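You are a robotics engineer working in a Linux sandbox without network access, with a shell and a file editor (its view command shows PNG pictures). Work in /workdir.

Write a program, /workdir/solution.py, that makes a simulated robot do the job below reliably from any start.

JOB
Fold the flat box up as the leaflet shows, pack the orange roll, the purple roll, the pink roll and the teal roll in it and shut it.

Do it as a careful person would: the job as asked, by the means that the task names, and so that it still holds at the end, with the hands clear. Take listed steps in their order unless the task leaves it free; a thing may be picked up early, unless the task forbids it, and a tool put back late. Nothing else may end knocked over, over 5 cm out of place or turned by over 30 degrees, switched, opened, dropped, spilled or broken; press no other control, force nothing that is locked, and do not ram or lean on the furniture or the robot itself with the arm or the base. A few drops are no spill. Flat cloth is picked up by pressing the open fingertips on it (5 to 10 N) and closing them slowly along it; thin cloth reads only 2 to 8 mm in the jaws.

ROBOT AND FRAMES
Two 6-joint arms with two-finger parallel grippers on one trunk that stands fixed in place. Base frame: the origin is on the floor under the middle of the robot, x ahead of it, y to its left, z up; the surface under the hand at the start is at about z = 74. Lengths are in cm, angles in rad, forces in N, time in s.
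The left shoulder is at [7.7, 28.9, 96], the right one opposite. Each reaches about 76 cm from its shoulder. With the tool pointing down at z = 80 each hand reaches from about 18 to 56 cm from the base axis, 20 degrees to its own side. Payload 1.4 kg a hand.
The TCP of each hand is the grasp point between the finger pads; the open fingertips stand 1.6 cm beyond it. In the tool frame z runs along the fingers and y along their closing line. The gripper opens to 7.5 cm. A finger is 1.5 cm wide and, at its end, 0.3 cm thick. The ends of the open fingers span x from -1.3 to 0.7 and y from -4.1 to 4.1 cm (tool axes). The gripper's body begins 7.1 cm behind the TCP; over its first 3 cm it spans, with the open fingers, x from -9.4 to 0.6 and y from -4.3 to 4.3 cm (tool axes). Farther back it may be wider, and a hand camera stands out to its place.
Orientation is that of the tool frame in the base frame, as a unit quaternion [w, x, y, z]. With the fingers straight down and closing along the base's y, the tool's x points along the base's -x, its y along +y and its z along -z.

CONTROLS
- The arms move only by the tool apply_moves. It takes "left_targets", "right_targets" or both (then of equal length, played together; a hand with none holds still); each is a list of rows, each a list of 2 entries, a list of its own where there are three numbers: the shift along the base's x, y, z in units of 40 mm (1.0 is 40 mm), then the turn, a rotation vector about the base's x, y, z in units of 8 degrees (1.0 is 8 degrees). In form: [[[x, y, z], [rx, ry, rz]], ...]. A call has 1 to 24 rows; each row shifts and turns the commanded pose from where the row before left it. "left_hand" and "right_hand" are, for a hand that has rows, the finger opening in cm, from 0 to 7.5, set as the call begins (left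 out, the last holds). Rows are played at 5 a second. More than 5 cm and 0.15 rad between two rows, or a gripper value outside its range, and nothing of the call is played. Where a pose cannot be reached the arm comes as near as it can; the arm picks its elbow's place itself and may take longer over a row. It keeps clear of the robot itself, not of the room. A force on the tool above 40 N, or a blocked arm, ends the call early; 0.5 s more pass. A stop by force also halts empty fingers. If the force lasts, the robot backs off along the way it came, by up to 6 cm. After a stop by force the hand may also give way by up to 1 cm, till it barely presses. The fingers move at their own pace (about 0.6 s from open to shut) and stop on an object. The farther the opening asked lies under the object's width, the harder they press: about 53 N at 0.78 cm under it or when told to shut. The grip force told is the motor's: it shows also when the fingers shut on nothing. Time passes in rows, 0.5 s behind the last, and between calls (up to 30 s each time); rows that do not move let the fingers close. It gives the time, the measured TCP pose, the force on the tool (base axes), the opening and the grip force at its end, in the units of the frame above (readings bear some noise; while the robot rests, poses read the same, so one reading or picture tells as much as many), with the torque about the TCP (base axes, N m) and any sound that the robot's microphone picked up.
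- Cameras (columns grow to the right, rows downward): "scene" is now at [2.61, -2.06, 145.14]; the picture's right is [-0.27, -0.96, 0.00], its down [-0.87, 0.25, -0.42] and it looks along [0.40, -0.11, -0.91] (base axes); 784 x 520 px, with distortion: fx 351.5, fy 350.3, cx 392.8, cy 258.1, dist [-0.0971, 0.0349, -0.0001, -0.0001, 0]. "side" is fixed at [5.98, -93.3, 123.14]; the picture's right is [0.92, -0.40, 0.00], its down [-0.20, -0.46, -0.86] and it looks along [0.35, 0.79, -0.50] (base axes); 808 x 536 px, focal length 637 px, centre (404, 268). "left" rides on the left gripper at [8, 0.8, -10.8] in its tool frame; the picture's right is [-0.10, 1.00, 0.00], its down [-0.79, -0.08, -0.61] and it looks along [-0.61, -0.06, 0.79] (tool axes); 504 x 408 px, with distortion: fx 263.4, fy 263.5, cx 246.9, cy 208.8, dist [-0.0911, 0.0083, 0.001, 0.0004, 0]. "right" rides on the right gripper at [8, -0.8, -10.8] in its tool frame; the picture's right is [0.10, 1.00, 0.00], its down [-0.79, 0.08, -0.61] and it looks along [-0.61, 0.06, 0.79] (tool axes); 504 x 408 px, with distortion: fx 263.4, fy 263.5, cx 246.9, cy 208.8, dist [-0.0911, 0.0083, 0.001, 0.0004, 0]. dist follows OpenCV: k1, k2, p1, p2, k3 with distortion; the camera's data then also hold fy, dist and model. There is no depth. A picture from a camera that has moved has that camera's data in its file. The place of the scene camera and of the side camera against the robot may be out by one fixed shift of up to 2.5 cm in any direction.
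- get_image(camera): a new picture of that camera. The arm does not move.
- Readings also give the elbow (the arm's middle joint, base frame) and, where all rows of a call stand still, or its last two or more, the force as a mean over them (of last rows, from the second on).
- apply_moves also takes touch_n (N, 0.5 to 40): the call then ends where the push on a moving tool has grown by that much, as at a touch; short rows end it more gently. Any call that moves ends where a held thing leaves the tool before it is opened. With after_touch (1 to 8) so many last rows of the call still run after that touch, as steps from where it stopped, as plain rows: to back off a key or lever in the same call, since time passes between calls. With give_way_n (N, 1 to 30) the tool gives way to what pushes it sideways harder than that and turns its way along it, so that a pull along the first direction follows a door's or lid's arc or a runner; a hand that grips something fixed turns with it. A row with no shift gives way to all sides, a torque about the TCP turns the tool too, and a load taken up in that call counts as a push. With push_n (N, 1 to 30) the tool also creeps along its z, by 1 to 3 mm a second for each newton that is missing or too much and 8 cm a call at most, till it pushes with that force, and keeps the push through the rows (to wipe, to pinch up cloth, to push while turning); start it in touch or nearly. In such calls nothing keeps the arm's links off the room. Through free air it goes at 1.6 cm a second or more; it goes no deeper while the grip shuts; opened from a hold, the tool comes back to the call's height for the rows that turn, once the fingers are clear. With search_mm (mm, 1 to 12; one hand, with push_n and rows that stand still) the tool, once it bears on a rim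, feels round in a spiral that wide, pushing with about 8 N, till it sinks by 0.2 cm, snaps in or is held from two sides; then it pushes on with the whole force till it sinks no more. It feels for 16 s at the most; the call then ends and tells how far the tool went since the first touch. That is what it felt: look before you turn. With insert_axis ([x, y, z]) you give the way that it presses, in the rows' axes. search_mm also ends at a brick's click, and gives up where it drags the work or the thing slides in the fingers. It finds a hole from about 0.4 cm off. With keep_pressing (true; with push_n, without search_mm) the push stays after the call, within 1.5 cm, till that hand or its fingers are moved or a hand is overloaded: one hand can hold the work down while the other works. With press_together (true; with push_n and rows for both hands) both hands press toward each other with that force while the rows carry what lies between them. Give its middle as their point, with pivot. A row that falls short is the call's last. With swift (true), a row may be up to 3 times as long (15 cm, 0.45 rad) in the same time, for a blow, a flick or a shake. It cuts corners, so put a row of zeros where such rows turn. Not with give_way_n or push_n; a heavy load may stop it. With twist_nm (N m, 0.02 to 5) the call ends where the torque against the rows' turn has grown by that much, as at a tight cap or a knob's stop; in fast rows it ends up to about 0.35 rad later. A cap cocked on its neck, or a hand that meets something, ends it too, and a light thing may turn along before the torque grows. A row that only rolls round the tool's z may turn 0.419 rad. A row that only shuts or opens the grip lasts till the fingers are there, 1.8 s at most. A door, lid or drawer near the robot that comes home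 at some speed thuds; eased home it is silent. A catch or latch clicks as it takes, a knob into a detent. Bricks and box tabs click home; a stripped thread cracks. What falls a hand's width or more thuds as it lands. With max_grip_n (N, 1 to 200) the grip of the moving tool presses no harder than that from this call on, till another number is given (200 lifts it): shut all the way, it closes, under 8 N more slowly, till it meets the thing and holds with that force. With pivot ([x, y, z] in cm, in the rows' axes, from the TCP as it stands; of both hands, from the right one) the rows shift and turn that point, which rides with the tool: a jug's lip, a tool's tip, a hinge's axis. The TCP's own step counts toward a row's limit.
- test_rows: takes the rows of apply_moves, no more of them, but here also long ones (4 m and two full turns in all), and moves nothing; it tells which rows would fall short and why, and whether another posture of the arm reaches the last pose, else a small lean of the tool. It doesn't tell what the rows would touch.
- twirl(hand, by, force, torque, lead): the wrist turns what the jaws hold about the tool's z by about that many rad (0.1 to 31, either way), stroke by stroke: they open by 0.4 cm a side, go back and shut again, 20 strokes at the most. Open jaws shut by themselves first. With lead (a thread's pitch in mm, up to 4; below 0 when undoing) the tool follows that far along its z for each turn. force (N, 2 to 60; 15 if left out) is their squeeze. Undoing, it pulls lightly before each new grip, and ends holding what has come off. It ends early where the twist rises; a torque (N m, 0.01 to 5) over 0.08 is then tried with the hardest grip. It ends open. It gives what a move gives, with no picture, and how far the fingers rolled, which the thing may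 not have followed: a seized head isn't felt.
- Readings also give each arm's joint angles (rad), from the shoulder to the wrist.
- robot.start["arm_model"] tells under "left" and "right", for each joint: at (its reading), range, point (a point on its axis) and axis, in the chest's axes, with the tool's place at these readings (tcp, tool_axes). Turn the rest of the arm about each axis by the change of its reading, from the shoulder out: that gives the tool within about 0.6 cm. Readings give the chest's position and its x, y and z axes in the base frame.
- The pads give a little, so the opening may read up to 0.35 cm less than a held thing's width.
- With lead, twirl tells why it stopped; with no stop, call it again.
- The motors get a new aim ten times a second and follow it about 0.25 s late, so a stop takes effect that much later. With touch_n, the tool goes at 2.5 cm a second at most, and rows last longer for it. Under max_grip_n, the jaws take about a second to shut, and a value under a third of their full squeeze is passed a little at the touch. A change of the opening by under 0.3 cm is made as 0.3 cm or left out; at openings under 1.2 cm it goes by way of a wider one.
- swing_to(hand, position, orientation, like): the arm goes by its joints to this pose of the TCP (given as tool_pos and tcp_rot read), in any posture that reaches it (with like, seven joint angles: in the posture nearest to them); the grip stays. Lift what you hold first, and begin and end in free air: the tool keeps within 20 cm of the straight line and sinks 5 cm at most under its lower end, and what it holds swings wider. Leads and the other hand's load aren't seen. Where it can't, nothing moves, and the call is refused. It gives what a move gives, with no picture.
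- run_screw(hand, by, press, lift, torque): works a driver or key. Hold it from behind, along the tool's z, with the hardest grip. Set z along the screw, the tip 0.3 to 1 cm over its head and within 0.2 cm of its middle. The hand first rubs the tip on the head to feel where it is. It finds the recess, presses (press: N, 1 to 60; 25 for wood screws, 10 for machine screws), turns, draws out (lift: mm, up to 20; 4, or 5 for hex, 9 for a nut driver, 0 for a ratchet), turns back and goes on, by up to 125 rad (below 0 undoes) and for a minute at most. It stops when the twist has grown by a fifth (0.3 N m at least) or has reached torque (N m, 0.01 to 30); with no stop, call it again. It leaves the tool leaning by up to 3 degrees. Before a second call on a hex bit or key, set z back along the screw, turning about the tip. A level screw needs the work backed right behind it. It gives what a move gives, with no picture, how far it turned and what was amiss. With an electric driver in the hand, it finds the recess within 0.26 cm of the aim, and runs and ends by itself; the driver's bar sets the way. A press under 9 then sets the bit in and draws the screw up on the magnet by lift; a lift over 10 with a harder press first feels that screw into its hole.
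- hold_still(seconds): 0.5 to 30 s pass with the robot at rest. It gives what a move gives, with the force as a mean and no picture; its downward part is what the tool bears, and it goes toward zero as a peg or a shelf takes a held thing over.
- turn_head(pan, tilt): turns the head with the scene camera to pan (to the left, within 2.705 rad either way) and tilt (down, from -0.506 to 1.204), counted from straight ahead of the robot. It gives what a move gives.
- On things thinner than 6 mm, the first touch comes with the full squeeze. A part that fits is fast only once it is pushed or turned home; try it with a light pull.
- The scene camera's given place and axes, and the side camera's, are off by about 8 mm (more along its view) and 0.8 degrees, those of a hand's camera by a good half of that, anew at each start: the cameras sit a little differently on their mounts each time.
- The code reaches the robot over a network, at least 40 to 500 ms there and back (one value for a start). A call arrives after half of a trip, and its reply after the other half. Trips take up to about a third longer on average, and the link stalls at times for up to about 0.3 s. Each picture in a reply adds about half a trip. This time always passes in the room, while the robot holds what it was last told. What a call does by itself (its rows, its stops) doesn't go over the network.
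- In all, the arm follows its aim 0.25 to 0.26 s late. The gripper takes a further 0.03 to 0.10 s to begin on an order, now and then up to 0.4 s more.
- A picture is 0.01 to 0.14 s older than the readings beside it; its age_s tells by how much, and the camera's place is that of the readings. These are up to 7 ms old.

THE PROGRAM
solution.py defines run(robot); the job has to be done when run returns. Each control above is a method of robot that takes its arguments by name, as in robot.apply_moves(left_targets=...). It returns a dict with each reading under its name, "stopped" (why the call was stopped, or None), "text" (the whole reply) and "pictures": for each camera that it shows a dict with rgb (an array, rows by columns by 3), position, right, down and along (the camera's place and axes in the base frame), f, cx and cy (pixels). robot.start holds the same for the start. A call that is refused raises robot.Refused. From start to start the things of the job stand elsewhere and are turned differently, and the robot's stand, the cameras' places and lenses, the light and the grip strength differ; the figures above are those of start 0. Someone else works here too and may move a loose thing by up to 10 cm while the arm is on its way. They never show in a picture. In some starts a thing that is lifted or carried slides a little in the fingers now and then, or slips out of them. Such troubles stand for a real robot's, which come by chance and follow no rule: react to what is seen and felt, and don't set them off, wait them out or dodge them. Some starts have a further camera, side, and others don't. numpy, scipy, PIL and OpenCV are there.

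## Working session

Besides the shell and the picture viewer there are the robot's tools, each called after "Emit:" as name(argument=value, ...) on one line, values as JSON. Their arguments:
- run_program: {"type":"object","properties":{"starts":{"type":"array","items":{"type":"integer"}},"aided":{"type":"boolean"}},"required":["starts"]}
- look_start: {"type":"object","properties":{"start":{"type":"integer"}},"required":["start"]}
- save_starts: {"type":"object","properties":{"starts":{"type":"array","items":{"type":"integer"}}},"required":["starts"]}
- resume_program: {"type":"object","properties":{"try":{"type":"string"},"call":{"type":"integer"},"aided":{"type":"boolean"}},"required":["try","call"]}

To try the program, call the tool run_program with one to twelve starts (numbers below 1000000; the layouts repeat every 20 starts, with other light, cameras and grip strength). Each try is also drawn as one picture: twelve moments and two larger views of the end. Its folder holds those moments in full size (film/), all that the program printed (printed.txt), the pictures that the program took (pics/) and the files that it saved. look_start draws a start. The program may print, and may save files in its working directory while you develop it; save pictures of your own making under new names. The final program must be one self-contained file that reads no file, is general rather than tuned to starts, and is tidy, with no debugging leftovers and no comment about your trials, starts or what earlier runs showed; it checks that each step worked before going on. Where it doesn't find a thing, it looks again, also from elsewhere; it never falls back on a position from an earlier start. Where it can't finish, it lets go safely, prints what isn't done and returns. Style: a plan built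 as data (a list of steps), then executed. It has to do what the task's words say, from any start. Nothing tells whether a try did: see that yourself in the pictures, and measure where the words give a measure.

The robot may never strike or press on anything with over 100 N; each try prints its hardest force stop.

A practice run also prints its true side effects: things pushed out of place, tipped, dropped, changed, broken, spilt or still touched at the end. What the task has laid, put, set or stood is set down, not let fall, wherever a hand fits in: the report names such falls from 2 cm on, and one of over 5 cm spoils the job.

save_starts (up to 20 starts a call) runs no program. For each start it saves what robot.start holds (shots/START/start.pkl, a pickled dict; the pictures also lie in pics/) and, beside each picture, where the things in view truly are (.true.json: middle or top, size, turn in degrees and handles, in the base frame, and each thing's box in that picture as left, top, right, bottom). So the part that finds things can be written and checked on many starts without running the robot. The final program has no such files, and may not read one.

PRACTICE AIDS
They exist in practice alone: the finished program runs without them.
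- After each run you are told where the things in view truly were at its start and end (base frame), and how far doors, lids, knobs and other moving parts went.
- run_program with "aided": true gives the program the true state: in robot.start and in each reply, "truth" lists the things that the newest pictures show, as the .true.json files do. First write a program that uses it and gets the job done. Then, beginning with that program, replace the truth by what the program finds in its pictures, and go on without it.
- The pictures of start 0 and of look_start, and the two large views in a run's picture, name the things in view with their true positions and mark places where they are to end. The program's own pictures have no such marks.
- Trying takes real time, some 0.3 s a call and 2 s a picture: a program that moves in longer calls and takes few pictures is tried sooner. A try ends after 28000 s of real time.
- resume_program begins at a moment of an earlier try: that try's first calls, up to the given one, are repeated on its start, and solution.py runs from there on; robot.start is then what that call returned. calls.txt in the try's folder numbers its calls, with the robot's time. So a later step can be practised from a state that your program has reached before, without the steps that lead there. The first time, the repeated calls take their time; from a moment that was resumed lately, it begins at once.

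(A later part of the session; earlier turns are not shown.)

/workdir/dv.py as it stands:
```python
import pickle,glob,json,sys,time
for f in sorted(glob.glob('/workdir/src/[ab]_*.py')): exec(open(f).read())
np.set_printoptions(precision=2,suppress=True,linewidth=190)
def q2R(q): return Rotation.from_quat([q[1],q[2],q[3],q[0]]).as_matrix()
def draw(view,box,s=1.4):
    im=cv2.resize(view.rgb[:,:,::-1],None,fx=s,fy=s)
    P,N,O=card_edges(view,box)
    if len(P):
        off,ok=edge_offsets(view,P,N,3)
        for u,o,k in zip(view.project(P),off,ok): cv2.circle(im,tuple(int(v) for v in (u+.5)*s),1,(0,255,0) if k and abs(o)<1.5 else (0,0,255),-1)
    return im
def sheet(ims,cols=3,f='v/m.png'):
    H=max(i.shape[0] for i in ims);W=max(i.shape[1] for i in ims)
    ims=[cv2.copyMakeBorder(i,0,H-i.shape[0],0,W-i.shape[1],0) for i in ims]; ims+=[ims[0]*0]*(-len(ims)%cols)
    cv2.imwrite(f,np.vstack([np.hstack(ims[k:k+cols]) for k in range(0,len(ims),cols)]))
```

```bash
cd /workdir && cat src/f_twist.py src/g_front.py devbot.py common.py e28.py
```

```text
# ---------------------------------------------------------------- folding a raised panel, with the other hand holding the box

def joints_of(arm, poses):
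    return arm.joints(np.array([p for p, _ in poses]), np.array([R for _, R in poses]))


def pinched(box, name, point, way, flip, back=0):
    """The hand with its fingertips round a point of a panel, pointing along way (both as on the flat blank)."""
    R = box.turns[NAMES.index(name)] @ np.c_[np.cross(UP * flip, way), UP * flip, way]
    return placed(box.on(name, point), R, (0, 0, TIP + back))


def brace_pose(robot, arm, spots, partner, press=5):
    """A pose that presses the shut fingers on one of these spots, clear of the partner's joints; None if there is none."""
    if robot.bracing is arm and robot.clearance(arm, arm.goal, 0, touching=NAMES, other=partner) > 0:
        return arm.pose(arm.goal)
    slants = [(roll, lean) for roll in (0, 15, -15, 30, -30, 45, -45) for lean in (0, 20, -20, -40)]
    options = [(placed(robot.box.at((*spot, 2 * HALF)), tool(turn(UP, heading) @ X, *slant)), np.hypot(*slant))
               for spot in spots for heading in range(0, 360, 30) for slant in slants]
    q = np.array([joints_of(arm, [lifted(pose, by) for pose, _ in options]) for by in (0, 5)])
    ratings = np.minimum(arm.margin(q).min(0) * 10 - .6, 2)
    flat = [name for name, R in zip(NAMES, robot.box.turns) if R[2, 2] > cos(15)]
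    for i in np.flatnonzero(ratings > 0):
        ratings[i] = min(ratings[i], robot.clearance(arm, q[:, i], 0, None, flat, partner, press).min())
    ratings += (ratings > 0) * (1 - np.array([slant for _, slant in options]) / 50)
    return options[ratings.argmax()][0] if ratings.max() > 0 else None


def brace(robot, arm, pose, press=5):
    """Hold the box down with one hand."""
    if pose is None:
        raise Failed("no way to hold the box")
    if robot.bracing is arm and np.allclose(pose[0], arm.pose(arm.goal)[0]):
        return
    let_go(robot)
    note("brace", arm.name, ((pose[0] + TIP * pose[1][:, 2] - robot.box.origin) @ robot.box.R).round(1), (pose[1][:, 2] @ robot.box.R).round(1))
    robot.make_way(arm, [pose, lifted(pose, 6)])
    robot.travel(arm, lifted(pose, 5), 0)
    pose = lifted(pose, robot.land(arm, pose))
    for more in (0, 3, 6, 9):
        robot.move(arm, pose, load=wrench(-UP * (press + more), TIP * pose[1][:, 2]), wait=3)
        if arm.felt[2] > .75 * press:
            break
    robot.bracing = arm


def let_go(robot):
    arm, robot.bracing = robot.bracing, None
    if arm:
        robot.move(arm, wait=2)
        robot.move(arm, lifted(arm.pose(arm.goal), 5), step=1.2)


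def twist(robot, name, grips, held, most, spots):
    """Pinch a panel at one of the grips (point, way, flip, cost) and turn it over its crease.

    held gives the angles at which the creases that carry the panel are kept meanwhile.
    """
    rest = robot.box.angles[name]
    angles = np.arange(most, rest - 1, -7.5)[::-1]
    boxes = [robot.box.folded({**held, name: angle}) for angle in angles]

    def astride(box, grip, R, back):
        return placed(box.on(name, grip[0]), R, (0, 0, TIP + back))

    def span(arm, grip):
        poses = [pinched(box, name, *grip[:3]) for box in boxes]
        q = joints_of(arm, poses + [astride(robot.box, grip, R, 6) for _, R in poses[:5]])
        room = np.minimum(arm.margin(q) * 10 - .6, robot.clearance(arm, q, 3, None, [name, *held], False) - .5)
        for first in np.flatnonzero(np.minimum(room[:5], room[len(poses):]) > 0)[:1]:
            end = first + np.argmax(np.r_[room[first:len(poses)], -1] < 0)
            if angles[end - 1] > 13 + rest / .6 + 15:
                rating = angles[end - 1] - 2 * first - 5 * grip[3] - 8 * (robot.bracing is arm)
                yield rating, arm, grip, angles[first:end], poses[first:end]

    options = [option for arm in robot.arms.values() for grip in grips for option in span(arm, grip)]
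    for _, arm, grip, angles, poses in sorted(options, key=lambda option: -option[0])[:8]:
        above = astride(robot.box, grip, poses[0][1], 6)
        hold = brace_pose(robot, robot.other(arm), spots, joints_of(arm, [above, lifted(poses[-1], 5)] + poses[::4]))
        if hold is not None:
            break
    else:
        raise Failed(f"no way to turn the {name}")
    note("twist", name, arm.name, *grip, angles[[0, -1]])
    brace(robot, robot.other(arm), hold)
    robot.travel(arm, above, 5.5)
    robot.look(arm.name)
    box = robot.box
    poses = [pinched(box.folded({**held, name: angle}), name, *grip[:3]) for angle in angles]
    robot.move(arm, astride(box, grip, poses[0][1], 3), step=1, wait=1)
    robot.settle(arm, .3)
    robot.move(arm, astride(box, grip, poses[0][1], 0), step=.7, wait=1)
    robot.move(arm, poses[0], step=.5, grip=0, squeeze=200, wait=4)
    axis = box.folded(held).crease(name)[1]
    done = 1
    while done < len(poses) and arm.felt[3:] @ -axis < crease_torque(name, 90, 0) + 20:
        stop = min(done + (5 if angles[done] < 80 else 1), len(poses))
        robot.move(arm, *poses[done:stop], swing=8, load=np.r_[0, 0, 0, axis * crease_torque(name, angles[stop - 1], rest)], wait=1)
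        done = stop
    robot.box = box.folded({name: max(rest, springs_back_to(angles[done - 1]))})
    back = [pose for pose, angle in zip(poses[:done], angles) if angle >= robot.box.angles[name]][::-1]
    robot.move(arm, *back, astride(robot.box, grip, back[-1][1], 0), swing=8, wait=1)
    robot.move(arm, grip=3, wait=3)
    robot.move(arm, astride(robot.box, grip, back[-1][1], 3.5), step=1.2)


def fold_ear(robot, name):
    side, end = np.sign(PANELS[name][1])
    grips = []
    for slant in (0, -15, 15, -25):
        way = vec(-side * cos(slant), end * sin(slant), 0)
        for flip in (1, -1):
            roomy = np.cross(UP * flip, way)[1] * end < 0
            if slant <= 15 * roomy:
                grips.append((vec(side * (10.2 if roomy else 10.5), end * (10.7 if roomy else 11.4), 0), way, flip, abs(slant) / 10 if roomy else 3.5 + slant / 15))
    twist(robot, name, grips, {PANELS[name][0]: 90}, 150, [(-6 * side, 15.5), (0, 15.5), (-6 * side, 11), (-5 * side, -5), (-5 * side, -18)])


FRONT = ["front wall", "wall top", "inner wall"]

# ======== dev harness
import pickle,glob,sys,traceback
np.set_printoptions(precision=2,suppress=True,linewidth=200)
TRUE={'left side':'far side','right side':'near side','left front ear':'far front ear','right front ear':'near front ear','left back ear':'far back ear','right back ear':'near back ear','left lid wing':'far wing','right lid wing':'near wing','lid flap':'flap'}
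class Api:
    def __init__(s,r): s.r=r; s.start=r.start; s.T={}; s.n=0; s.t=r.start['time_s']; s.see(r.start); s.ex=None; s.keys=set()
    def see(s,o):
        s.fresh=set()
        for t in o.get('truth') or []:
            n=t['name'].replace('flat box ',''); n=TRUE.get(n,n); s.T[n]=t; s.fresh.add(n)
    def __getattr__(s,name):
        def f(**k):
            s.k=k; o=getattr(s.r,name)(**k); s.n+=1; s.see(o); s.t=o.get('time_s',s.t); s.o=o
            if o.get('stopped'): print('STOP',s.n,o['stopped'][:110])
            ex=[l for l in o['text'].split('\n') if l.split(':')[0] not in o and l.strip()] if name=='apply_moves' else s.ex
            if ex and ex!=s.ex: print('TEXT',s.n,[l[:200] for l in ex[:3]])
            s.ex=ex
            for key in o:
                if key not in s.start and key not in('stopped','text','truth') and 'stop' not in key and 'mean' not in key and 'allow' not in key and (key not in s.keys or 'reach' in key): s.keys.add(key); print('KEY',s.n,key,str(o[key])[:200])
            if o.get('sound'): print('SOUND',s.n,o['sound'])
            return o
        return f
HIST={}
def save(r,tag=''):
    st=dict(arms={h:{k:v for k,v in a.__dict__.items()} for h,a in r.arms.items()},box=r.box and (r.box.place,r.box.angles),rest={k:v for k,v in r.__dict__.items() if k not in('api','arms','box','seen','bracing')},bracing=r.bracing and r.bracing.name,n=r.api.n,T=r.api.T)
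    HIST[r.api.t]=pickle.dumps(st); pickle.dump(HIST,open('state.pkl','wb'))
    if tag: print(f'== {tag}: call {r.api.n}')
def boot(robot):
    if robot.start['time_s']==0: r=Robot(Api(robot))
    else:
        r=Robot.__new__(Robot); r.api=Api(robot); r.arms={h:Arm.__new__(Arm) for h in HANDS}
        H=pickle.load(open(glob.glob(f'/workdir/runs/{RESUME}*/state.pkl')[0],'rb')); HIST.update({t:v for t,v in H.items() if t<=robot.start['time_s']+.7})
        st=pickle.loads(HIST[max(HIST)]); assert abs(max(HIST)-robot.start['time_s'])<1.5,(max(HIST),robot.start['time_s'])
        for h,a in st['arms'].items(): r.arms[h].__dict__.update({'unsure':False,**a})
        r.box=st['box'] and Box(*st['box']); r.__dict__.update(st['rest']); r.bracing=r.arms.get(st.get('bracing')); r.api.n=st['n']; r.api.T={**st['T'],**r.api.T}
    globals()["CUR"]=r; return r
def truebox(r):
    T=r.api.T; b=T['flat box']
    return Box([*b['centre'][:2],(b['yaw']+360)%360-180],{n:T[n]['now'] if n in T else 0. for n in NAMES[1:]})
def say(r,tag,arm=None,parts=(),extra=''):
    T=r.api.T; out=f'{r.api.n} {tag}:'
    if arm:
        p,R=arm.now; g=arm.pose(arm.goal)
        out+=f' dp{((p-g[0])@r.box.R).round(1)} dr{(np.degrees(rotation_vector(R@g[1].T))@r.box.R).round(0)} F{(arm.felt[:3]@r.box.R).round(0)} o{arm.opening:.2f} g{arm.squeeze:.0f}'
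    out+=' | '+' '.join(f"{n}={T[n]['now']:.0f}{'' if n in r.api.fresh else '*'}/{r.box.angles[n]:.0f}" for n in parts if n in T)
    if 'flat box' in T: b=truebox(r); out+=f" B{b.place[:2]}{b.place[2]:.0f}/{r.box.place.round(1)}"
    print(out,extra)
_bf=best_fit
def best_fit(view,box,prior,loose,ranges):
    if not globals().get('MOCK') and 'flat box' in CUR.api.T:
        d={k:v for k,v in view.__dict__.items() if k not in('brown','light')}
        pickle.dump((d,box.place,box.angles,prior,loose,ranges,truebox(CUR).angles,CUR.api.fresh),open(f'look_{CUR.api.n:03d}.pkl','wb'))
    return _bf(view,box,prior,loose,ranges)
SHORT={'far side':'fs','near side':'ns','far front ear':'ffe','near front ear':'nfe','far back ear':'fbe','near back ear':'nbe','front wall':'fw','wall top':'wt','inner wall':'iw','back wall':'bw','lid':'lid','far wing':'fwg','near wing':'nwg','flap':'flap'}
_take=Robot.take; LAST={}
def V(v,d=1): return ','.join(f'{x:.{d}f}'.replace('-0.0','0.0') if d else str(int(round(x))) for x in v)
def take(r,reply):
    _take(r,reply); api=r.api; fr=[f for f in traceback.extract_stack()[:-1] if f.name not in('play','move','<module>')][-1]
    out=f'{api.n} {fr.name}:{fr.lineno}'; B=r.box.R if r.box else np.eye(3)
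    for h,a in r.arms.items():
        if h+'_targets' in api.k or api.k.get('hand')==h:
            p,R=a.now; g=a.pose(a.goal)
            out+=f' {h[0].upper()}{len(api.k.get(h+"_targets",[]))} e{V((p+TIP*R[:,2]-g[0]-TIP*g[1][:,2])@B)} r{V(np.degrees(rotation_vector(R@g[1].T))@B,0)} F{V(a.felt[:3]@B,0)} T{V(a.felt[3:]@B,0)} o{a.opening:.1f}g{a.squeeze:.0f}'
            d=np.linalg.norm(a.told[0]-a.reading[0])
            if d>6: out+=f' d{d:.0f}/{np.linalg.norm(rotation_vector(a.told[1]@a.reading[1].T)):.2f}/{np.abs(a.joints(*a.told)-a.joints(*a.reading)).max():.2f}'
    ch=[n for n in SHORT if n in api.T and abs(api.T[n]['now']-LAST.get(n,0))>.9]; LAST.update({n:api.T[n]['now'] for n in ch})
    out+=' | '+' '.join(f'{SHORT[n]}{LAST[n]:.0f}' for n in ch)
    if 'flat box' in api.T:
        b=truebox(r).place
        if np.abs((b-LAST.get('b',0))*[1,1,.3]).max()>.25: out+=' B'+V(b); LAST['b']=b
    open('log.txt','a').write(out+'\n'); return reply
Robot.take=take
def note(*a): print(*a); print('#',*a,file=open('log.txt','a'))
def snap(r,fit,name=None):
    view,box=fit.view,fit.box
    s=1.3; im=cv2.resize(view.rgb[:,:,::-1],None,fx=s,fy=s); P,N,O=card_edges(view,box)
    if len(P):
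        off,ok=edge_offsets(view,P,N,3)
        for u,o,k in zip(view.project(P),off,ok): cv2.circle(im,tuple(int(v) for v in (u+.5)*s),1,(0,255,0) if k and abs(o)<1.5 else (0,0,255),-1)
    cv2.imwrite(f'fit_{r.api.n:03d}{name or ""}.png',im)
def trace(*a): print('#',*a,file=open('log.txt','a'))
def probe(r,arm):
    "hand pose against the box, seen by its own camera"
    if globals().get('MOCK'): return
    view=r.view(arm.name); box=r.box.folded(truebox(r).angles)
    fit=_bf(view,box,np.diag(vec(.8,.8,.5,.04,.04,.04)**2),{},{}); snap(r,fit)
    p,R=arm.now; Q=fit.view.R@view.R.T; p=fit.view.eye+Q@(p-view.eye); R=Q@R
    tips=[(p+R@vec(0,s*arm.opening/2,TIP)-box.origin)@box.R for s in (1,-1)]
    trace('probe tips',V(tips[0],2),V(tips[1],2),'z',V(R[:,2]@box.R,2),'shift',V(fit.change[:3]@box.R),V(np.degrees(fit.change[3:])@box.R),f'{fit.agree}/{fit.count}')
def calibrate(r,arm,spots):
    for (x,y,z),head,roll,lean in spots:
        opts=[placed(r.box.at((x+dx,y+dy,z)),tool(turn(UP,head+dh)@Y,roll,lean+dl)) for dx in (0,-4,4) for dy in (0,5) for dh in (0,-25,25) for dl in (0,-15,-30,-45,15)]
        ok=[o for o in opts if merit(r,arm,[o])>1]
        r.travel(arm,ok[0],WIDE); f=r.look(arm.name,slid=0); snap(r,f)
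        note('cal',arm.name,f'{np.degrees(arm.offset).round(1)} {f.change[:3]} {np.degrees(f.change[3:]).round(1)} {f.agree}/{f.count}')
def drag(r,arm,goal):
    a=r.box; b=Box(goal,a.angles); R=tool(Y)
    def P(box,h,z): return placed(box.at((0,0,z)),turn(UP,box.place[2]+h)@R)
    h=choose((0,30,-30,60,-60,90,-90),lambda h:merit(r,arm,[P(a,h,4),P(a,h,.3),P(b,h,.3)]),'drag')
    r.travel(arm,P(a,h,3),WIDE); r.move(arm,P(a,h,.3),step=.5,load=wrench(-UP*5),wait=2)
    way=unit(b.origin-a.origin)
    r.move(arm,P(b,h,.3),step=.5,swing=2,load=wrench(-UP*5+way*2),wait=2)
    r.move(arm,load=wrench(-UP*2),wait=2); r.move(arm,P(b,h,9),step=1); r.box=b; r.look(arm.name,slid=1.5)
def sync(r,tag=''):
    "take the truth for the box"
    if globals().get('MOCK'): save(r,tag); return
    r.api.hold_still(seconds=.5) if 0 else None
    t=truebox(r); d=t.place-r.box.place
    note(tag,' '.join(f'{SHORT[n]}{t.angles[n]:.0f}/{r.box.angles[n]:.0f}' for n in SHORT if t.angles[n]>1 or r.box.angles[n]>1),'slid',d.round(1))
    r.box=t if np.hypot(*d[:2])>3.5 else r.box.folded(t.angles); save(r,tag)
def begin(robot):
    r=boot(robot); R=r.arms['right']; L=r.arms['left']
    if not r.box:
        r.box=truebox(r); r.doubt[:3,:3]=np.diag(vec(1,1,2)**2)
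        r.leaflet=vec(r.api.T['label roll tray']['centre'][0]+17,0,74),vec(-.866,0,.5)
        r.low_things=[(vec(*t['centre']),3.5,76.8) for n,t in r.api.T.items() if n.endswith(' roll')]
        r.park(R)
        calibrate(r,L,[((0,6,14),-50,0,-15),((0,8,9),0,-20,0),((0,8,9),-110,15,-20)]); r.park(L)
        calibrate(r,R,[((2,0,16),0,0,0),((0,-4,8),90,15,0),((-2,-8,8),-60,-20,0),((0,-18,9),0,15,-20)])
        drag(r,R,(38.5,-17,-5)); save(r,'dragged')
    return r,R,L
def passes(r,chain,want,lift=14,n=6):
    for i in range(n):
        a=sum(r.box.angles[c] for c in chain)
        if a>=want: return
        if a<lift or a>72: fold(r,chain,168)
        else: curl(r,chain)
        sync(r,'pass')
    raise Failed(str(chain))
RESUME="059"
def run(robot):
    r,R,L=begin(robot)
    try:
        passes(r,['far side'],70)
        passes(r,['near side'],70)
        for e in ('far back ear','far front ear','near front ear','near back ear'):
            fold_ear(r,e); sync(r,'ear')
        let_go(r); save(r,'ears')
        passes(r,['wall top','inner wall'],62)
    except Failed as e: print('FAILED',e)
```

```bash
cd /workdir && cat old/src_ctx8/g_front.py; cat l.sh p.sh; cat lk.py | head -40; ls runs/062_start18 runs/062_start18/film
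```

```text
FRONT = ["front wall", "wall top", "inner wall"]

# The three creases' angles while the front wall is raised by its edge, and then while it is rolled over.
RAISING = np.array([(5, 18, 42), (25, 10, 30), (50, 6, 16), (72, 3, 8), (90, 0, 3)], float)
ROLLING = np.array([(70, 10, 20), (85, 20, 22), (85, 35, 30), (78, 45, 42), (76, 50, 58), (76, 52, 74), (78, 56, 86), (84, 66, 92),
                    (90, 90, 90)], float)


def hold_base(robot, cut, poses):
    holder = robot.other(cut.arm)
    spots = [(x, y) for y in (-2, -4, -6) for x in (0, -4, 4)]
    for spot in spots:
        hold = brace_pose(robot, holder, [spot], joints_of(cut.arm, poses), 12)
        if hold is not None:
            break
    brace(robot, holder, hold, 12)


def raise_front(robot):
    """Pinch the lifted edge and swing the front wall up against the ears."""
    first = RAISING[0].sum() - 90

    def depth(cut):
        return min(2.2, (cut.edge(cut.rests)[1] + HALF) / cos(first), (cut.widths[-1] - .6) * sin(cut.rests.sum() - first))

    def poses(cut):
        return ([cut.pinch(cut.rests, first, depth(cut), back)[0] for back in (6, 0)]
                + [cut.pinch(angles, angles.sum() - 90, depth(cut))[0] for angles in RAISING])

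    def rate(cut):
        room = cut.room(poses(cut), 4).min()
        return room if room < 0 else min(room, 1) + 3 * (cut.arm.name == "left") + 2 - abs(cut.lean) / 20 - abs(cut.along) / 10

    cut = choose(sections(robot, FRONT), rate, "raise the front wall")
    arm, deep = cut.arm, depth(cut)
    note("raise", arm.name, cut.along, cut.lean, cut.flip, round(deep, 1))
    hold_base(robot, cut, poses(cut))
    take_edge(robot, cut, first, deep, RAISING[0], 0)
    for start, end in zip(RAISING, RAISING[1:]):
        steer(robot, cut, start, end, deep, 0, wait=1)
    eased = vec(55, *cut.rests[1:])
    steer(robot, cut, RAISING[-1], eased, deep, 0, wait=1)
    robot.move(arm, grip=3, wait=3)
    robot.move(arm, cut.pinch(eased, eased.sum() - 90, deep, deep + 3)[0], step=1.2)
    robot.box = robot.box.folded(dict(zip(FRONT, cut.rests)))


def roll_front(robot):
    """Push the inner wall over with one finger, catch the front wall with the other, and squeeze the tabs home."""

    def fingertip(cut, angles):
        total = sum(angles)
        return cut.corners(angles)[2] + 2.5 * vec(cos(total), sin(total)) + 2 * HALF * vec(sin(total), -cos(total))

    def opening(cut, angles):
        return 4.5 if sum(angles) < 200 else .5 - fingertip(cut, angles)[0]

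    def pose(cut, point, opening):
        return cut.pose(point, 0, -opening / 2 - .14)

    def push(cut, angles):
        """The force at the fingertip that holds the front wall up and the inner wall over."""
        slope = min(sum(angles) + 15, 185)
        way, k = vec(-sin(slope), cos(slope)), 0 if angles[0] < 80 else 2
        lever = fingertip(cut, angles) - cut.corners(angles)[k]
        return way * crease_torque(FRONT[k], angles[k], cut.rests[k]) / (lever[0] * way[1] - lever[1] * way[0])

    def stages(cut):
        return np.maximum(ROLLING, np.minimum(cut.rests + 5, 90))

    def poses(cut):
        outside = vec(max(cut.corners(cut.rests)[:, 0]) + 1.6, fingertip(cut, cut.rests)[1])
        return ([pose(cut, outside + vec(0, up), 4.5) for up in (5, 0)]
                + [pose(cut, fingertip(cut, angles), opening(cut, angles)) for angles in stages(cut)])

    def rate(cut):
        room = cut.room(poses(cut), 4.5, 8, NAMES).min()
        return room if room < 0 else min(room, 1) + 3 * (cut.arm.name == "left") + 2 - abs(cut.lean) / 20 - abs(cut.along) / 10

    cut = choose(sections(robot, FRONT), rate, "roll the front wall")
    arm = cut.arm
    note("roll", arm.name, cut.along, cut.lean, cut.flip)
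    hold_base(robot, cut, poses(cut)[::2])
    robot.travel(arm, poses(cut)[0], 4.5)
    robot.move(arm, poses(cut)[1], step=1, wait=1)
    robot.settle(arm, .3)
    for angles, goal in zip(stages(cut), poses(cut)[2:]):
        caged = angles.sum() > 220
        load = cut.load(goal, (0, 0), (0, -4), 20) if caged else cut.load(goal, fingertip(cut, angles), push(cut, angles))
        note(angles)
        robot.move(arm, goal, step=.5, grip=opening(cut, angles), squeeze=200, load=load, wait=2)
        if 140 < angles.sum() < 230:
            robot.settle(arm, .4, 3, .06)
    robot.move(arm, grip=0, load=arm.load, wait=5)
    robot.api.get_image(camera=arm.name)
    robot.move(arm, wait=3)
    robot.move(arm, grip=3, wait=3)
    robot.move(arm, lifted(goal, 8), step=1.2)
    robot.box = robot.box.folded(dict.fromkeys(FRONT + ["far side", "near side", "far front ear", "near front ear"], 90))
#!/bin/bash
# print the newest run's call log: l.sh [from call] [to call] [run]
d=$(ls -d runs/${3:-*}* | tail -1); awk -v a=${1:-0} -v b=${2:-99999} '$1=="#"{if(n>=a-1&&n<=b)print;next}{n=$1} n>=a&&n<=b' $d/log.txt | cut -c1-${W:-190}
#!/bin/bash
# print the newest run's output compactly
d=$(ls -d runs/${2:-*}* | tail -1); sed -E 's/ B\[[^]]*\][-0-9]*\/\[[^]]*\]//; s/: \| /: /' $d/printed.txt | cut -c1-${W:-170} | sed -n "${1:-1,\$}p"
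# show a saved look with the believed box drawn: lk.py run call [call...]
from dv import *
ims=[]
for n in sys.argv[2:]:
    d,place,angles,prior,loose,ranges,true,fresh=pickle.load(open(glob.glob(f'runs/{sys.argv[1]}*/look_{int(n):03d}.pkl')[0],'rb'))
    v=View.__new__(View); v.__dict__.update(d); sm=cv2.GaussianBlur(v.rgb.astype(np.float32),(0,0),.7); v.brown,v.light=sm[...,0]-sm[...,2],sm.mean(-1)
    box=Box(place,angles); f=best_fit(v,box,prior,loose,ranges)
    print(n,f.agree,f.count,f.change[:3],np.degrees(f.change[3:]),{k:(round(f.box.angles[k]),round(true[k])) for k in list(loose)+list(ranges) if abs(f.box.angles[k]-true[k])>2.5})
    ims+=[draw(f.view,f.box,1.2)]
sheet(ims,min(2,len(ims)))
runs/062_start18:
calls.txt
film
film.png
log.txt
look_071.pkl
look_096.pkl
look_119.pkl
look_150.pkl
look_186.pkl
look_223.pkl
look_243.pkl
look_267.pkl
look_287.pkl
look_311.pkl
look_334.pkl
pics
printed.txt
solution.py
state.pkl

runs/062_start18/film:
00_130s.png
01_155s.png
02_173s.png
03_205s.png
04_231s.png
05_274s.png
06_304s.png
07_358s.png
08_402s.png
09_474s.png
10_527s.png
11_614s.png
```

```bash
cd /workdir && cat src/b_vision.py; cat mock.py
```

```text
# ---------------------------------------------------------------- pictures

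def sample(image, pixels):
    """The image's values at pixels, which have two leading axes."""
    pixels = np.asarray(pixels, np.float32)
    return cv2.remap(image, pixels[..., 0], pixels[..., 1], cv2.INTER_LINEAR, borderMode=cv2.BORDER_REPLICATE)


class View:
    """A picture with its camera. Balls stand for the arms in it."""

    def __init__(self, picture):
        self.rgb = np.asarray(picture["rgb"])
        self.eye = np.array(picture["position"], float)
        self.R = Rotation.from_matrix(np.array([picture[k] for k in ("right", "down", "along")]).T).as_matrix()
        self.focal = vec(picture["f"], picture.get("fy", picture["f"]))
        self.centre = vec(picture["cx"], picture["cy"])
        self.lens = np.array(picture.get("dist", [0] * 5), float)
        self.size = np.array(self.rgb.shape[1::-1])
        self.balls = np.zeros((0, 3)), np.zeros(0)
        smooth = cv2.GaussianBlur(self.rgb.astype(np.float32), (0, 0), .7)
        self.brown, self.light = smooth[..., 0] - smooth[..., 2], smooth.mean(-1)

    def shift(self, change):
        self.eye = self.eye + change[:3]
        self.R = cv2.Rodrigues(np.array(change[3:6]))[0] @ self.R

    def project(self, points):
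        q = (points - self.eye) @ self.R
        u = q[..., :2] / np.maximum(q[..., 2:], 1e-3)
        u = u * np.minimum(1, 1.7 / (np.linalg.norm(u, axis=-1, keepdims=True) + 1e-9))
        r = (u * u).sum(-1, keepdims=True)
        k1, k2, p1, p2, k3 = self.lens
        tilt = vec(p2, p1)
        return (u * (1 + r * (k1 + r * (k2 + r * k3)) + 2 * (u @ tilt)[..., None]) + r * tilt) * self.focal + self.centre

    def on_plane(self, pixels, z):
        K = np.array([[self.focal[0], 0, self.centre[0]], [0, self.focal[1], self.centre[1]], [0, 0, 1]])
        u = cv2.undistortPointsIter(np.array(pixels, float).reshape(-1, 1, 2), K, self.lens, None, None, (3, 30, 1e-7))
        rays = np.c_[u[:, 0], np.ones(len(u))] @ self.R.T
        return self.eye + rays * ((z - self.eye[2]) / rays[:, 2:])

    def sees(self, points, border=5):
        """Whether points are in the picture and not behind an arm."""
        pixels = self.project(points)
        rays, centres = unit(points - self.eye), self.balls[0] - self.eye
        along = rays @ centres.T
        hidden = ((centres ** 2).sum(1) - along ** 2 < self.balls[1] ** 2) & (along > 0)
        hidden &= along - self.balls[1] < np.linalg.norm(points - self.eye, axis=1)[:, None]
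        return (pixels > border).all(1) & (pixels < self.size - border - 1).all(1) & ~hidden.any(1)


# The outline of a finger as its camera sees it: x, distance beyond the pad, z (tool axes).
FINGER_BACK = np.array([(.55, .07, 1.56), (.55, .28, 1.56), (.55, .75, -1.1), (.55, 2.34, -4.9)])
FINGER_PAD = np.array([(.3, .07, 1.8), (-.7, .07, 1.73), (-1.4, .07, 1.07), (-4.2, .07, -3.07)])


def mount_shift(view, pose, opening):
    """How far a hand camera sits off its told place (tool axes), found from the fingers' outline."""
    points, tangents = [], []
    for side in (-1, 1):
        for line, way in ((FINGER_BACK, 1), (FINGER_PAD, -1)):
            line = (line + [0, opening / 2, 0]) * [1, side, 1]
            for a, b in zip(line, line[1:]):
                count = int(np.clip(np.linalg.norm(b - a) * 6, 2, 14))
                points += [a + (b - a) * (i + .5) / count for i in range(count)]
                tangents += [unit(b - a) * way * side] * count
    p, R = pose
    points, tangents = np.array(points) @ R.T + p, np.array(tangents) @ R.T
    normals = unit(view.project(points + .05 * tangents) - view.project(points))[:, ::-1] * [1, -1]
    light = np.log(view.light + 40)
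    best = np.zeros(3)
    for step, count, width in ((.17, 10, 3), (.05, 4, 1.5), (.02, 3, 1.2)):
        shifts = best + np.stack(np.meshgrid(*[np.arange(-count, count + 1) * step] * 3), -1).reshape(-1, 3)
        pixels = view.project(points - (shifts @ R.T)[:, None])
        rise = sample(light, pixels + normals * width) - sample(light, pixels - normals * width)
        best = shifts[np.clip(rise, -.2, .4).mean(1).argmax()]
    steps = np.arange(-3, 3.1, .25)
    for _ in range(2):
        pixels = view.project(points - R @ best)
        rise = np.maximum(np.diff(sample(view.light, pixels[:, None] + normals[:, None] * steps[:, None])), 1e-3) ** 2
        offsets = (rise * (steps[1:] - .125)).sum(1) / rise.sum(1)
        J = ((view.project(points - R @ best - .01 * R.T[:, None]) - pixels) * normals).sum(-1).T / .01
        weight = 1 / (1 + (offsets / .7) ** 2)
        best = best + np.linalg.solve((J.T * weight) @ J, (J.T * weight) @ offsets)
    return best


def card_edges(view, box, names=NAMES):
    """Points where the card's brown should end in the picture, the pixel ways out of it, and their panels."""
    pick = np.isin(EDGE_OWNERS, [NAMES.index(n) for n in names])
    owners = EDGE_OWNERS[pick]
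    points = np.einsum("nij,nj->ni", box.turns[owners], EDGE_POINTS[pick]) + box.shifts[owners]
    tangents = np.einsum("nij,nj->ni", box.turns[owners], EDGE_TANGENTS[pick])
    seen = view.sees(points)
    points, tangents, owners = points[seen], tangents[seen], owners[seen]
    depth = np.linalg.norm(points - view.eye, axis=1)
    across = unit(np.cross(tangents, points - view.eye)) * (depth / view.focal[0])[:, None]
    kinds, depths = box.cast(view.eye, unit(np.concatenate([points + k * across for k in (-1.6, -.3, .3, 1.6)]) - view.eye))
    face, depths = (kinds == 2).reshape(4, -1), depths.reshape(4, -1)
    good = (face[0] == face[1]) & (face[2] == face[3]) & (face[1] != face[2]) & (depths[1:3].min(0) > depth - .5)
    across *= np.where(face[0], 1, -1)[:, None]
    along = unit(view.project(points + .05 * tangents) - view.project(points))
    normals = along[:, ::-1] * [1, -1]
    normals *= np.sign(((view.project(points + across) - view.project(points)) * normals).sum(1))[:, None]
    return points[good], normals[good], owners[good]


def brown_drop(view, pixels, normals, width=1.5):
    """How sharply the brown ends at pixels; about 0.3 at a clear edge."""
    inside, outside = pixels - normals * width, pixels + normals * width
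    return (sample(view.brown, inside) - sample(view.brown, outside)) / (sample(view.light, inside) + 15)


def edge_offsets(view, points, normals, reach):
    """How many pixels from each point the brown really ends, and whether it does."""
    steps = np.arange(-reach, reach + .1, .5)
    pixels = view.project(points)[:, None] + normals[:, None] * steps[:, None]
    drop = brown_drop(view, pixels, normals[:, None])
    best = (np.minimum(drop, .25) + .2 * drop - .08 * (steps / reach) ** 2).argmax(1)
    weight = np.exp(-.5 * ((steps - steps[best, None]) / 1.2) ** 2) * np.maximum(drop, 1e-3) ** 3
    return (weight * steps).sum(1) / weight.sum(1), drop[np.arange(len(best)), best] > .07


def edge_score(view, box, names, slack=1.5):
    """Evidence for these panels' being as the box has them: edges found count for it, missing ones against."""
    points, normals, _ = card_edges(view, box, names)
    if not len(points):
        return 0.0
    pixels = view.project(points)[:, None] + normals[:, None] * vec(-slack, 0, slack)[:, None]
    drop = (brown_drop(view, pixels, normals[:, None]) * [.8, 1, .8]).max(1)
    return float((np.clip(drop, 0, .2) / .2 - .3).sum())


class Fit:
    """A camera's pose against the box, and some creases, fitted to the card's edges.

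    prior is the covariance of the camera's shift and turn; creases gives each free crease's spread.
    """

    def __init__(self, view, box, prior, creases, reaches, start=np.zeros(6), names=NAMES):
        self.view = view = copy.copy(view)
        view.shift(start)
        known = np.diag(np.r_[np.zeros(6), [1 / spread ** 2 for spread in creases.values()]])
        known[:6, :6] = np.linalg.inv(prior)
        total, information, self.agree, self.count = np.r_[start, np.zeros(len(creases))], known, 0, 0
        for reach in reaches:
            points, normals, owners = card_edges(view, box, names)
            if len(points) < 8:
                break
            offsets, found = edge_offsets(view, points, normals, reach)
            motions = [-axis + 0 * points for axis in np.eye(3)] + [-np.cross(axis, points - view.eye) for axis in np.eye(3)]
            for name in creases:
                middle, axis = box.crease(name)
                moved = np.isin(owners, [NAMES.index(n) for n in family(name)])
                motions.append(np.cross(axis, points - middle) * moved[:, None] * np.radians(1))
            J = ((view.project(points + 1e-4 * np.array(motions)) - view.project(points)) * normals).sum(-1).T / 1e-4
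            change = np.zeros(len(total))
            for scale in np.geomspace(reach, max(.7, reach / 6), 6):
                weight = found / (1 + ((offsets - J @ change) / scale) ** 2) ** 2 / (2.5 * scale) ** 2
                information = (J.T * weight) @ J + known
                change = np.linalg.solve(information, (J.T * weight) @ offsets - known @ total)
            total += change
            view.shift(change)
            box = box.folded({n: box.angles[n] + d for n, d in zip(creases, change[6:])})
            self.agree, self.count = int((found & (np.abs(offsets - J @ change) < 1.5)).sum()), len(points)
        self.box, self.change, spread = box, total[:6], np.linalg.inv(information)
        self.spread, self.spreads = spread[:6, :6], dict(zip(creases, np.sqrt(np.diag(spread)[6:])))
        self.score = edge_score(view, box, NAMES, 1) - self.change @ known[:6, :6] @ self.change

    @property
    def good(self):
        return self.agree >= max(30, .5 * self.count)


def best_fit(view, box, prior, loose, ranges):
    """The best of several fits. loose gives the spread of creases that are about known, ranges the span of the rest."""
    pixels = view.focal[0] * np.sqrt(np.trace(prior[:3, :3]) / np.sum((view.eye - box.origin) ** 2) + np.trace(prior[3:, 3:]))
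    reaches = [r for r in (40, 30, 20, 14, 9) if r < 2 * pixels] + [6, 4, 3]
    unsure = {n for name in ranges for n in family(name)}
    starts = [np.zeros(6)]
    if pixels > 12:
        starts += list(np.random.default_rng(0).multivariate_normal(np.zeros(6), prior, 5 if pixels < 35 else 14))
    sure = [n for n in NAMES if n not in unsure]
    fits = [Fit(view, box, prior, loose, reaches, start, names) for start in starts for names in ([sure, NAMES] if ranges else [sure])]
    best = max(fits, key=lambda fit: fit.score)
    free = {**loose, **{name: 8.0 for name in ranges}}
    for name in list(ranges) * min(2, len(ranges)):
        seed, angles = best, np.arange(ranges[name][0], ranges[name][1] + 1, 2.0)
        scores = np.array([edge_score(seed.view, seed.box.folded({name: a}), family(name)) for a in angles])
        peaks = [i for i in np.argsort(-scores) if scores[i] >= scores[max(0, i - 3):i + 4].max()]
        fits = [Fit(view, seed.box.folded({name: angles[i]}), prior, free, (6, 4, 3), seed.change) for i in peaks[:4]]
        best = max(fits, key=lambda fit: fit.score)
    return best
"""Dry run without physics: renders the box that the program believes in. usage: mock.py start | mock.py run call"""
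import sys,pickle,json,glob,os,copy,numpy as np,cv2
from scipy.spatial.transform import Rotation as Rt
G={'__name__':'sol'}; exec(compile(open('/workdir/solution.py').read(),'solution.py','exec'),G)
def frames():
    import types
    f=sys._getframe()
    while f: yield types.SimpleNamespace(name=f.f_code.co_name,f_locals=f.f_locals); f=f.f_back
class Mock:
    Refused=Exception
    def __init__(s,i):
        s.start=st=pickle.load(open(f'/workdir/shots/{i}/start.pkl','rb')); T={}
        for f in glob.glob(f'/workdir/shots/{i}/pics/*.true.json'):
            for t in json.load(open(f))['things']: T[t['name']]=t
        st['truth']=list(T.values()); s.o={k:copy.deepcopy(v) for k,v in st.items() if k not in('pictures','truth','arm_model')}; s.o['text']=''
        s.P={h:(np.array(st[h+'_tool_pos']),Rt.from_quat(np.roll(st[h+'_tcp_rot'],-1)).as_matrix()) for h in('left','right')}
    def reply(s):
        r=G.get('CUR')
        for h,a in r.arms.items():
            p,R=a.pose(a.aim); s.P[h]=p,R; s.o[h+'_tool_pos']=list(p); s.o[h+'_tcp_rot']=list(np.roll(Rt.from_matrix(R).as_quat(),1)); s.o[h+'_force']=[0,0,8 if any(f.name=='land' and f.f_locals.get('height',1)<.1 for f in frames()) else 0]; s.o[h+'_torque']=[0,0,0]
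        s.o['time_s']+=1; s.o['stopped']=None; return dict(s.o)
    def apply_moves(s,**k):
        for h in s.P:
            if h+'_hand' in k: assert h+'_targets' in k; s.o[h+'_opening']=next((f.f_locals['opening'] for f in frames() if 0),k[h+'_hand'])
            s.o[h+'_opening']=next((f.f_locals['opening']-.25 for f in frames() if f.name=='fold' and h+'_targets' in k and 'shallow' in f.f_locals and 'back' not in f.f_locals),s.o[h+'_opening'])
            assert len(k.get(h+'_targets',[]))<=24 and np.isfinite(np.array(k.get(h+'_targets',[0]))).all()
        if os.environ.get('OFF'):
            for h,a in G['CUR'].arms.items():
                if h+'_targets' in k:
                    p,R=a.pose(a.aim); o=a.told[0]-p; l=getattr(s,h,o*0); setattr(s,h,o)
                    if np.linalg.norm(o)>3: print(G['CUR'].api.n+1,len(k[h+'_targets']),o.round(1),'%.1f d%.1f rot%.0f'%(np.linalg.norm(o),np.linalg.norm(o-l),np.degrees(np.linalg.norm(G['rotation_vector'](a.told[1]@R.T)))))
        return s.reply()
    def swing_to(s,**k): return s.reply()
    def hold_still(s,**k): return s.reply()
    def get_image(s,camera):
        r=G['CUR']; pic=dict(s.start['pictures'][camera])
        if camera in s.P:
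            a=r.arms[camera]; p,R=a.pose(a.aim); C=R@a.camera[1]; pic.update(position=p+R@a.camera[0],right=C[:,0],down=C[:,1],along=C[:,2])
            if len(a.mounts)<5: a.mounts=[np.zeros(3)]*5
        v=G['View'](pic); W,H=v.size
        if camera in s.P: p,R=a.pose(a.aim+a.offset); v.eye,v.R=p+R@(a.camera[0]+np.median(a.mounts,0)),R@a.camera[1]
        im=np.full((H*2,W*2,3),120,'u1'); b=r.box; Q=[]
        for n,pn in G['PANELS'].items():
            o=np.array(pn[3]); o=np.concatenate([np.linspace(x,y,8)[:-1] for x,y in zip(o,np.roll(o,-1,0))]); F=[b.on(n,np.c_[o,o[:,0]*0+z]) for z in(.15,-.15)]
            F.sort(key=lambda f:-np.linalg.norm(f.mean(0)-v.eye)); Q.append((n!='base',abs(b.angles.get(n,0))>5,-np.linalg.norm(F[0].mean(0)-v.eye),F))
        px=lambda P:np.int32(v.project(P)*2+1)
        for q in sorted(Q,key=lambda q:q[:3]):
            cv2.fillPoly(im,[px(q[3][0])],(50,45,40) if q[1] else (170,135,95)); cv2.fillPoly(im,[px(q[3][1])],(170,135,95))
            if not q[0]:
                for sl in G['SLOTS']: cv2.fillPoly(im,[px(b.on('base',np.c_[sl,[.15]*4]))],(60,60,60))
        pic['rgb']=cv2.resize(im,(int(W),int(H)),interpolation=cv2.INTER_AREA); return dict(pictures={camera:pic},text='',time_s=s.o['time_s'])
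os.makedirs('/tmp/mock',exist_ok=True); os.chdir('/tmp/mock'); G['MOCK']=True
m=Mock(int(sys.argv[1]))
if len(sys.argv)>2:
    H=pickle.load(open(glob.glob(f'/workdir/runs/{G["RESUME"]}*/state.pkl')[0],'rb')); t=[t for t,v in H.items() if pickle.loads(v)['n']==int(sys.argv[2])][0]
    m.start['time_s']=m.o['time_s']=t; m.start['truth']=[]
G['run'](m)
```

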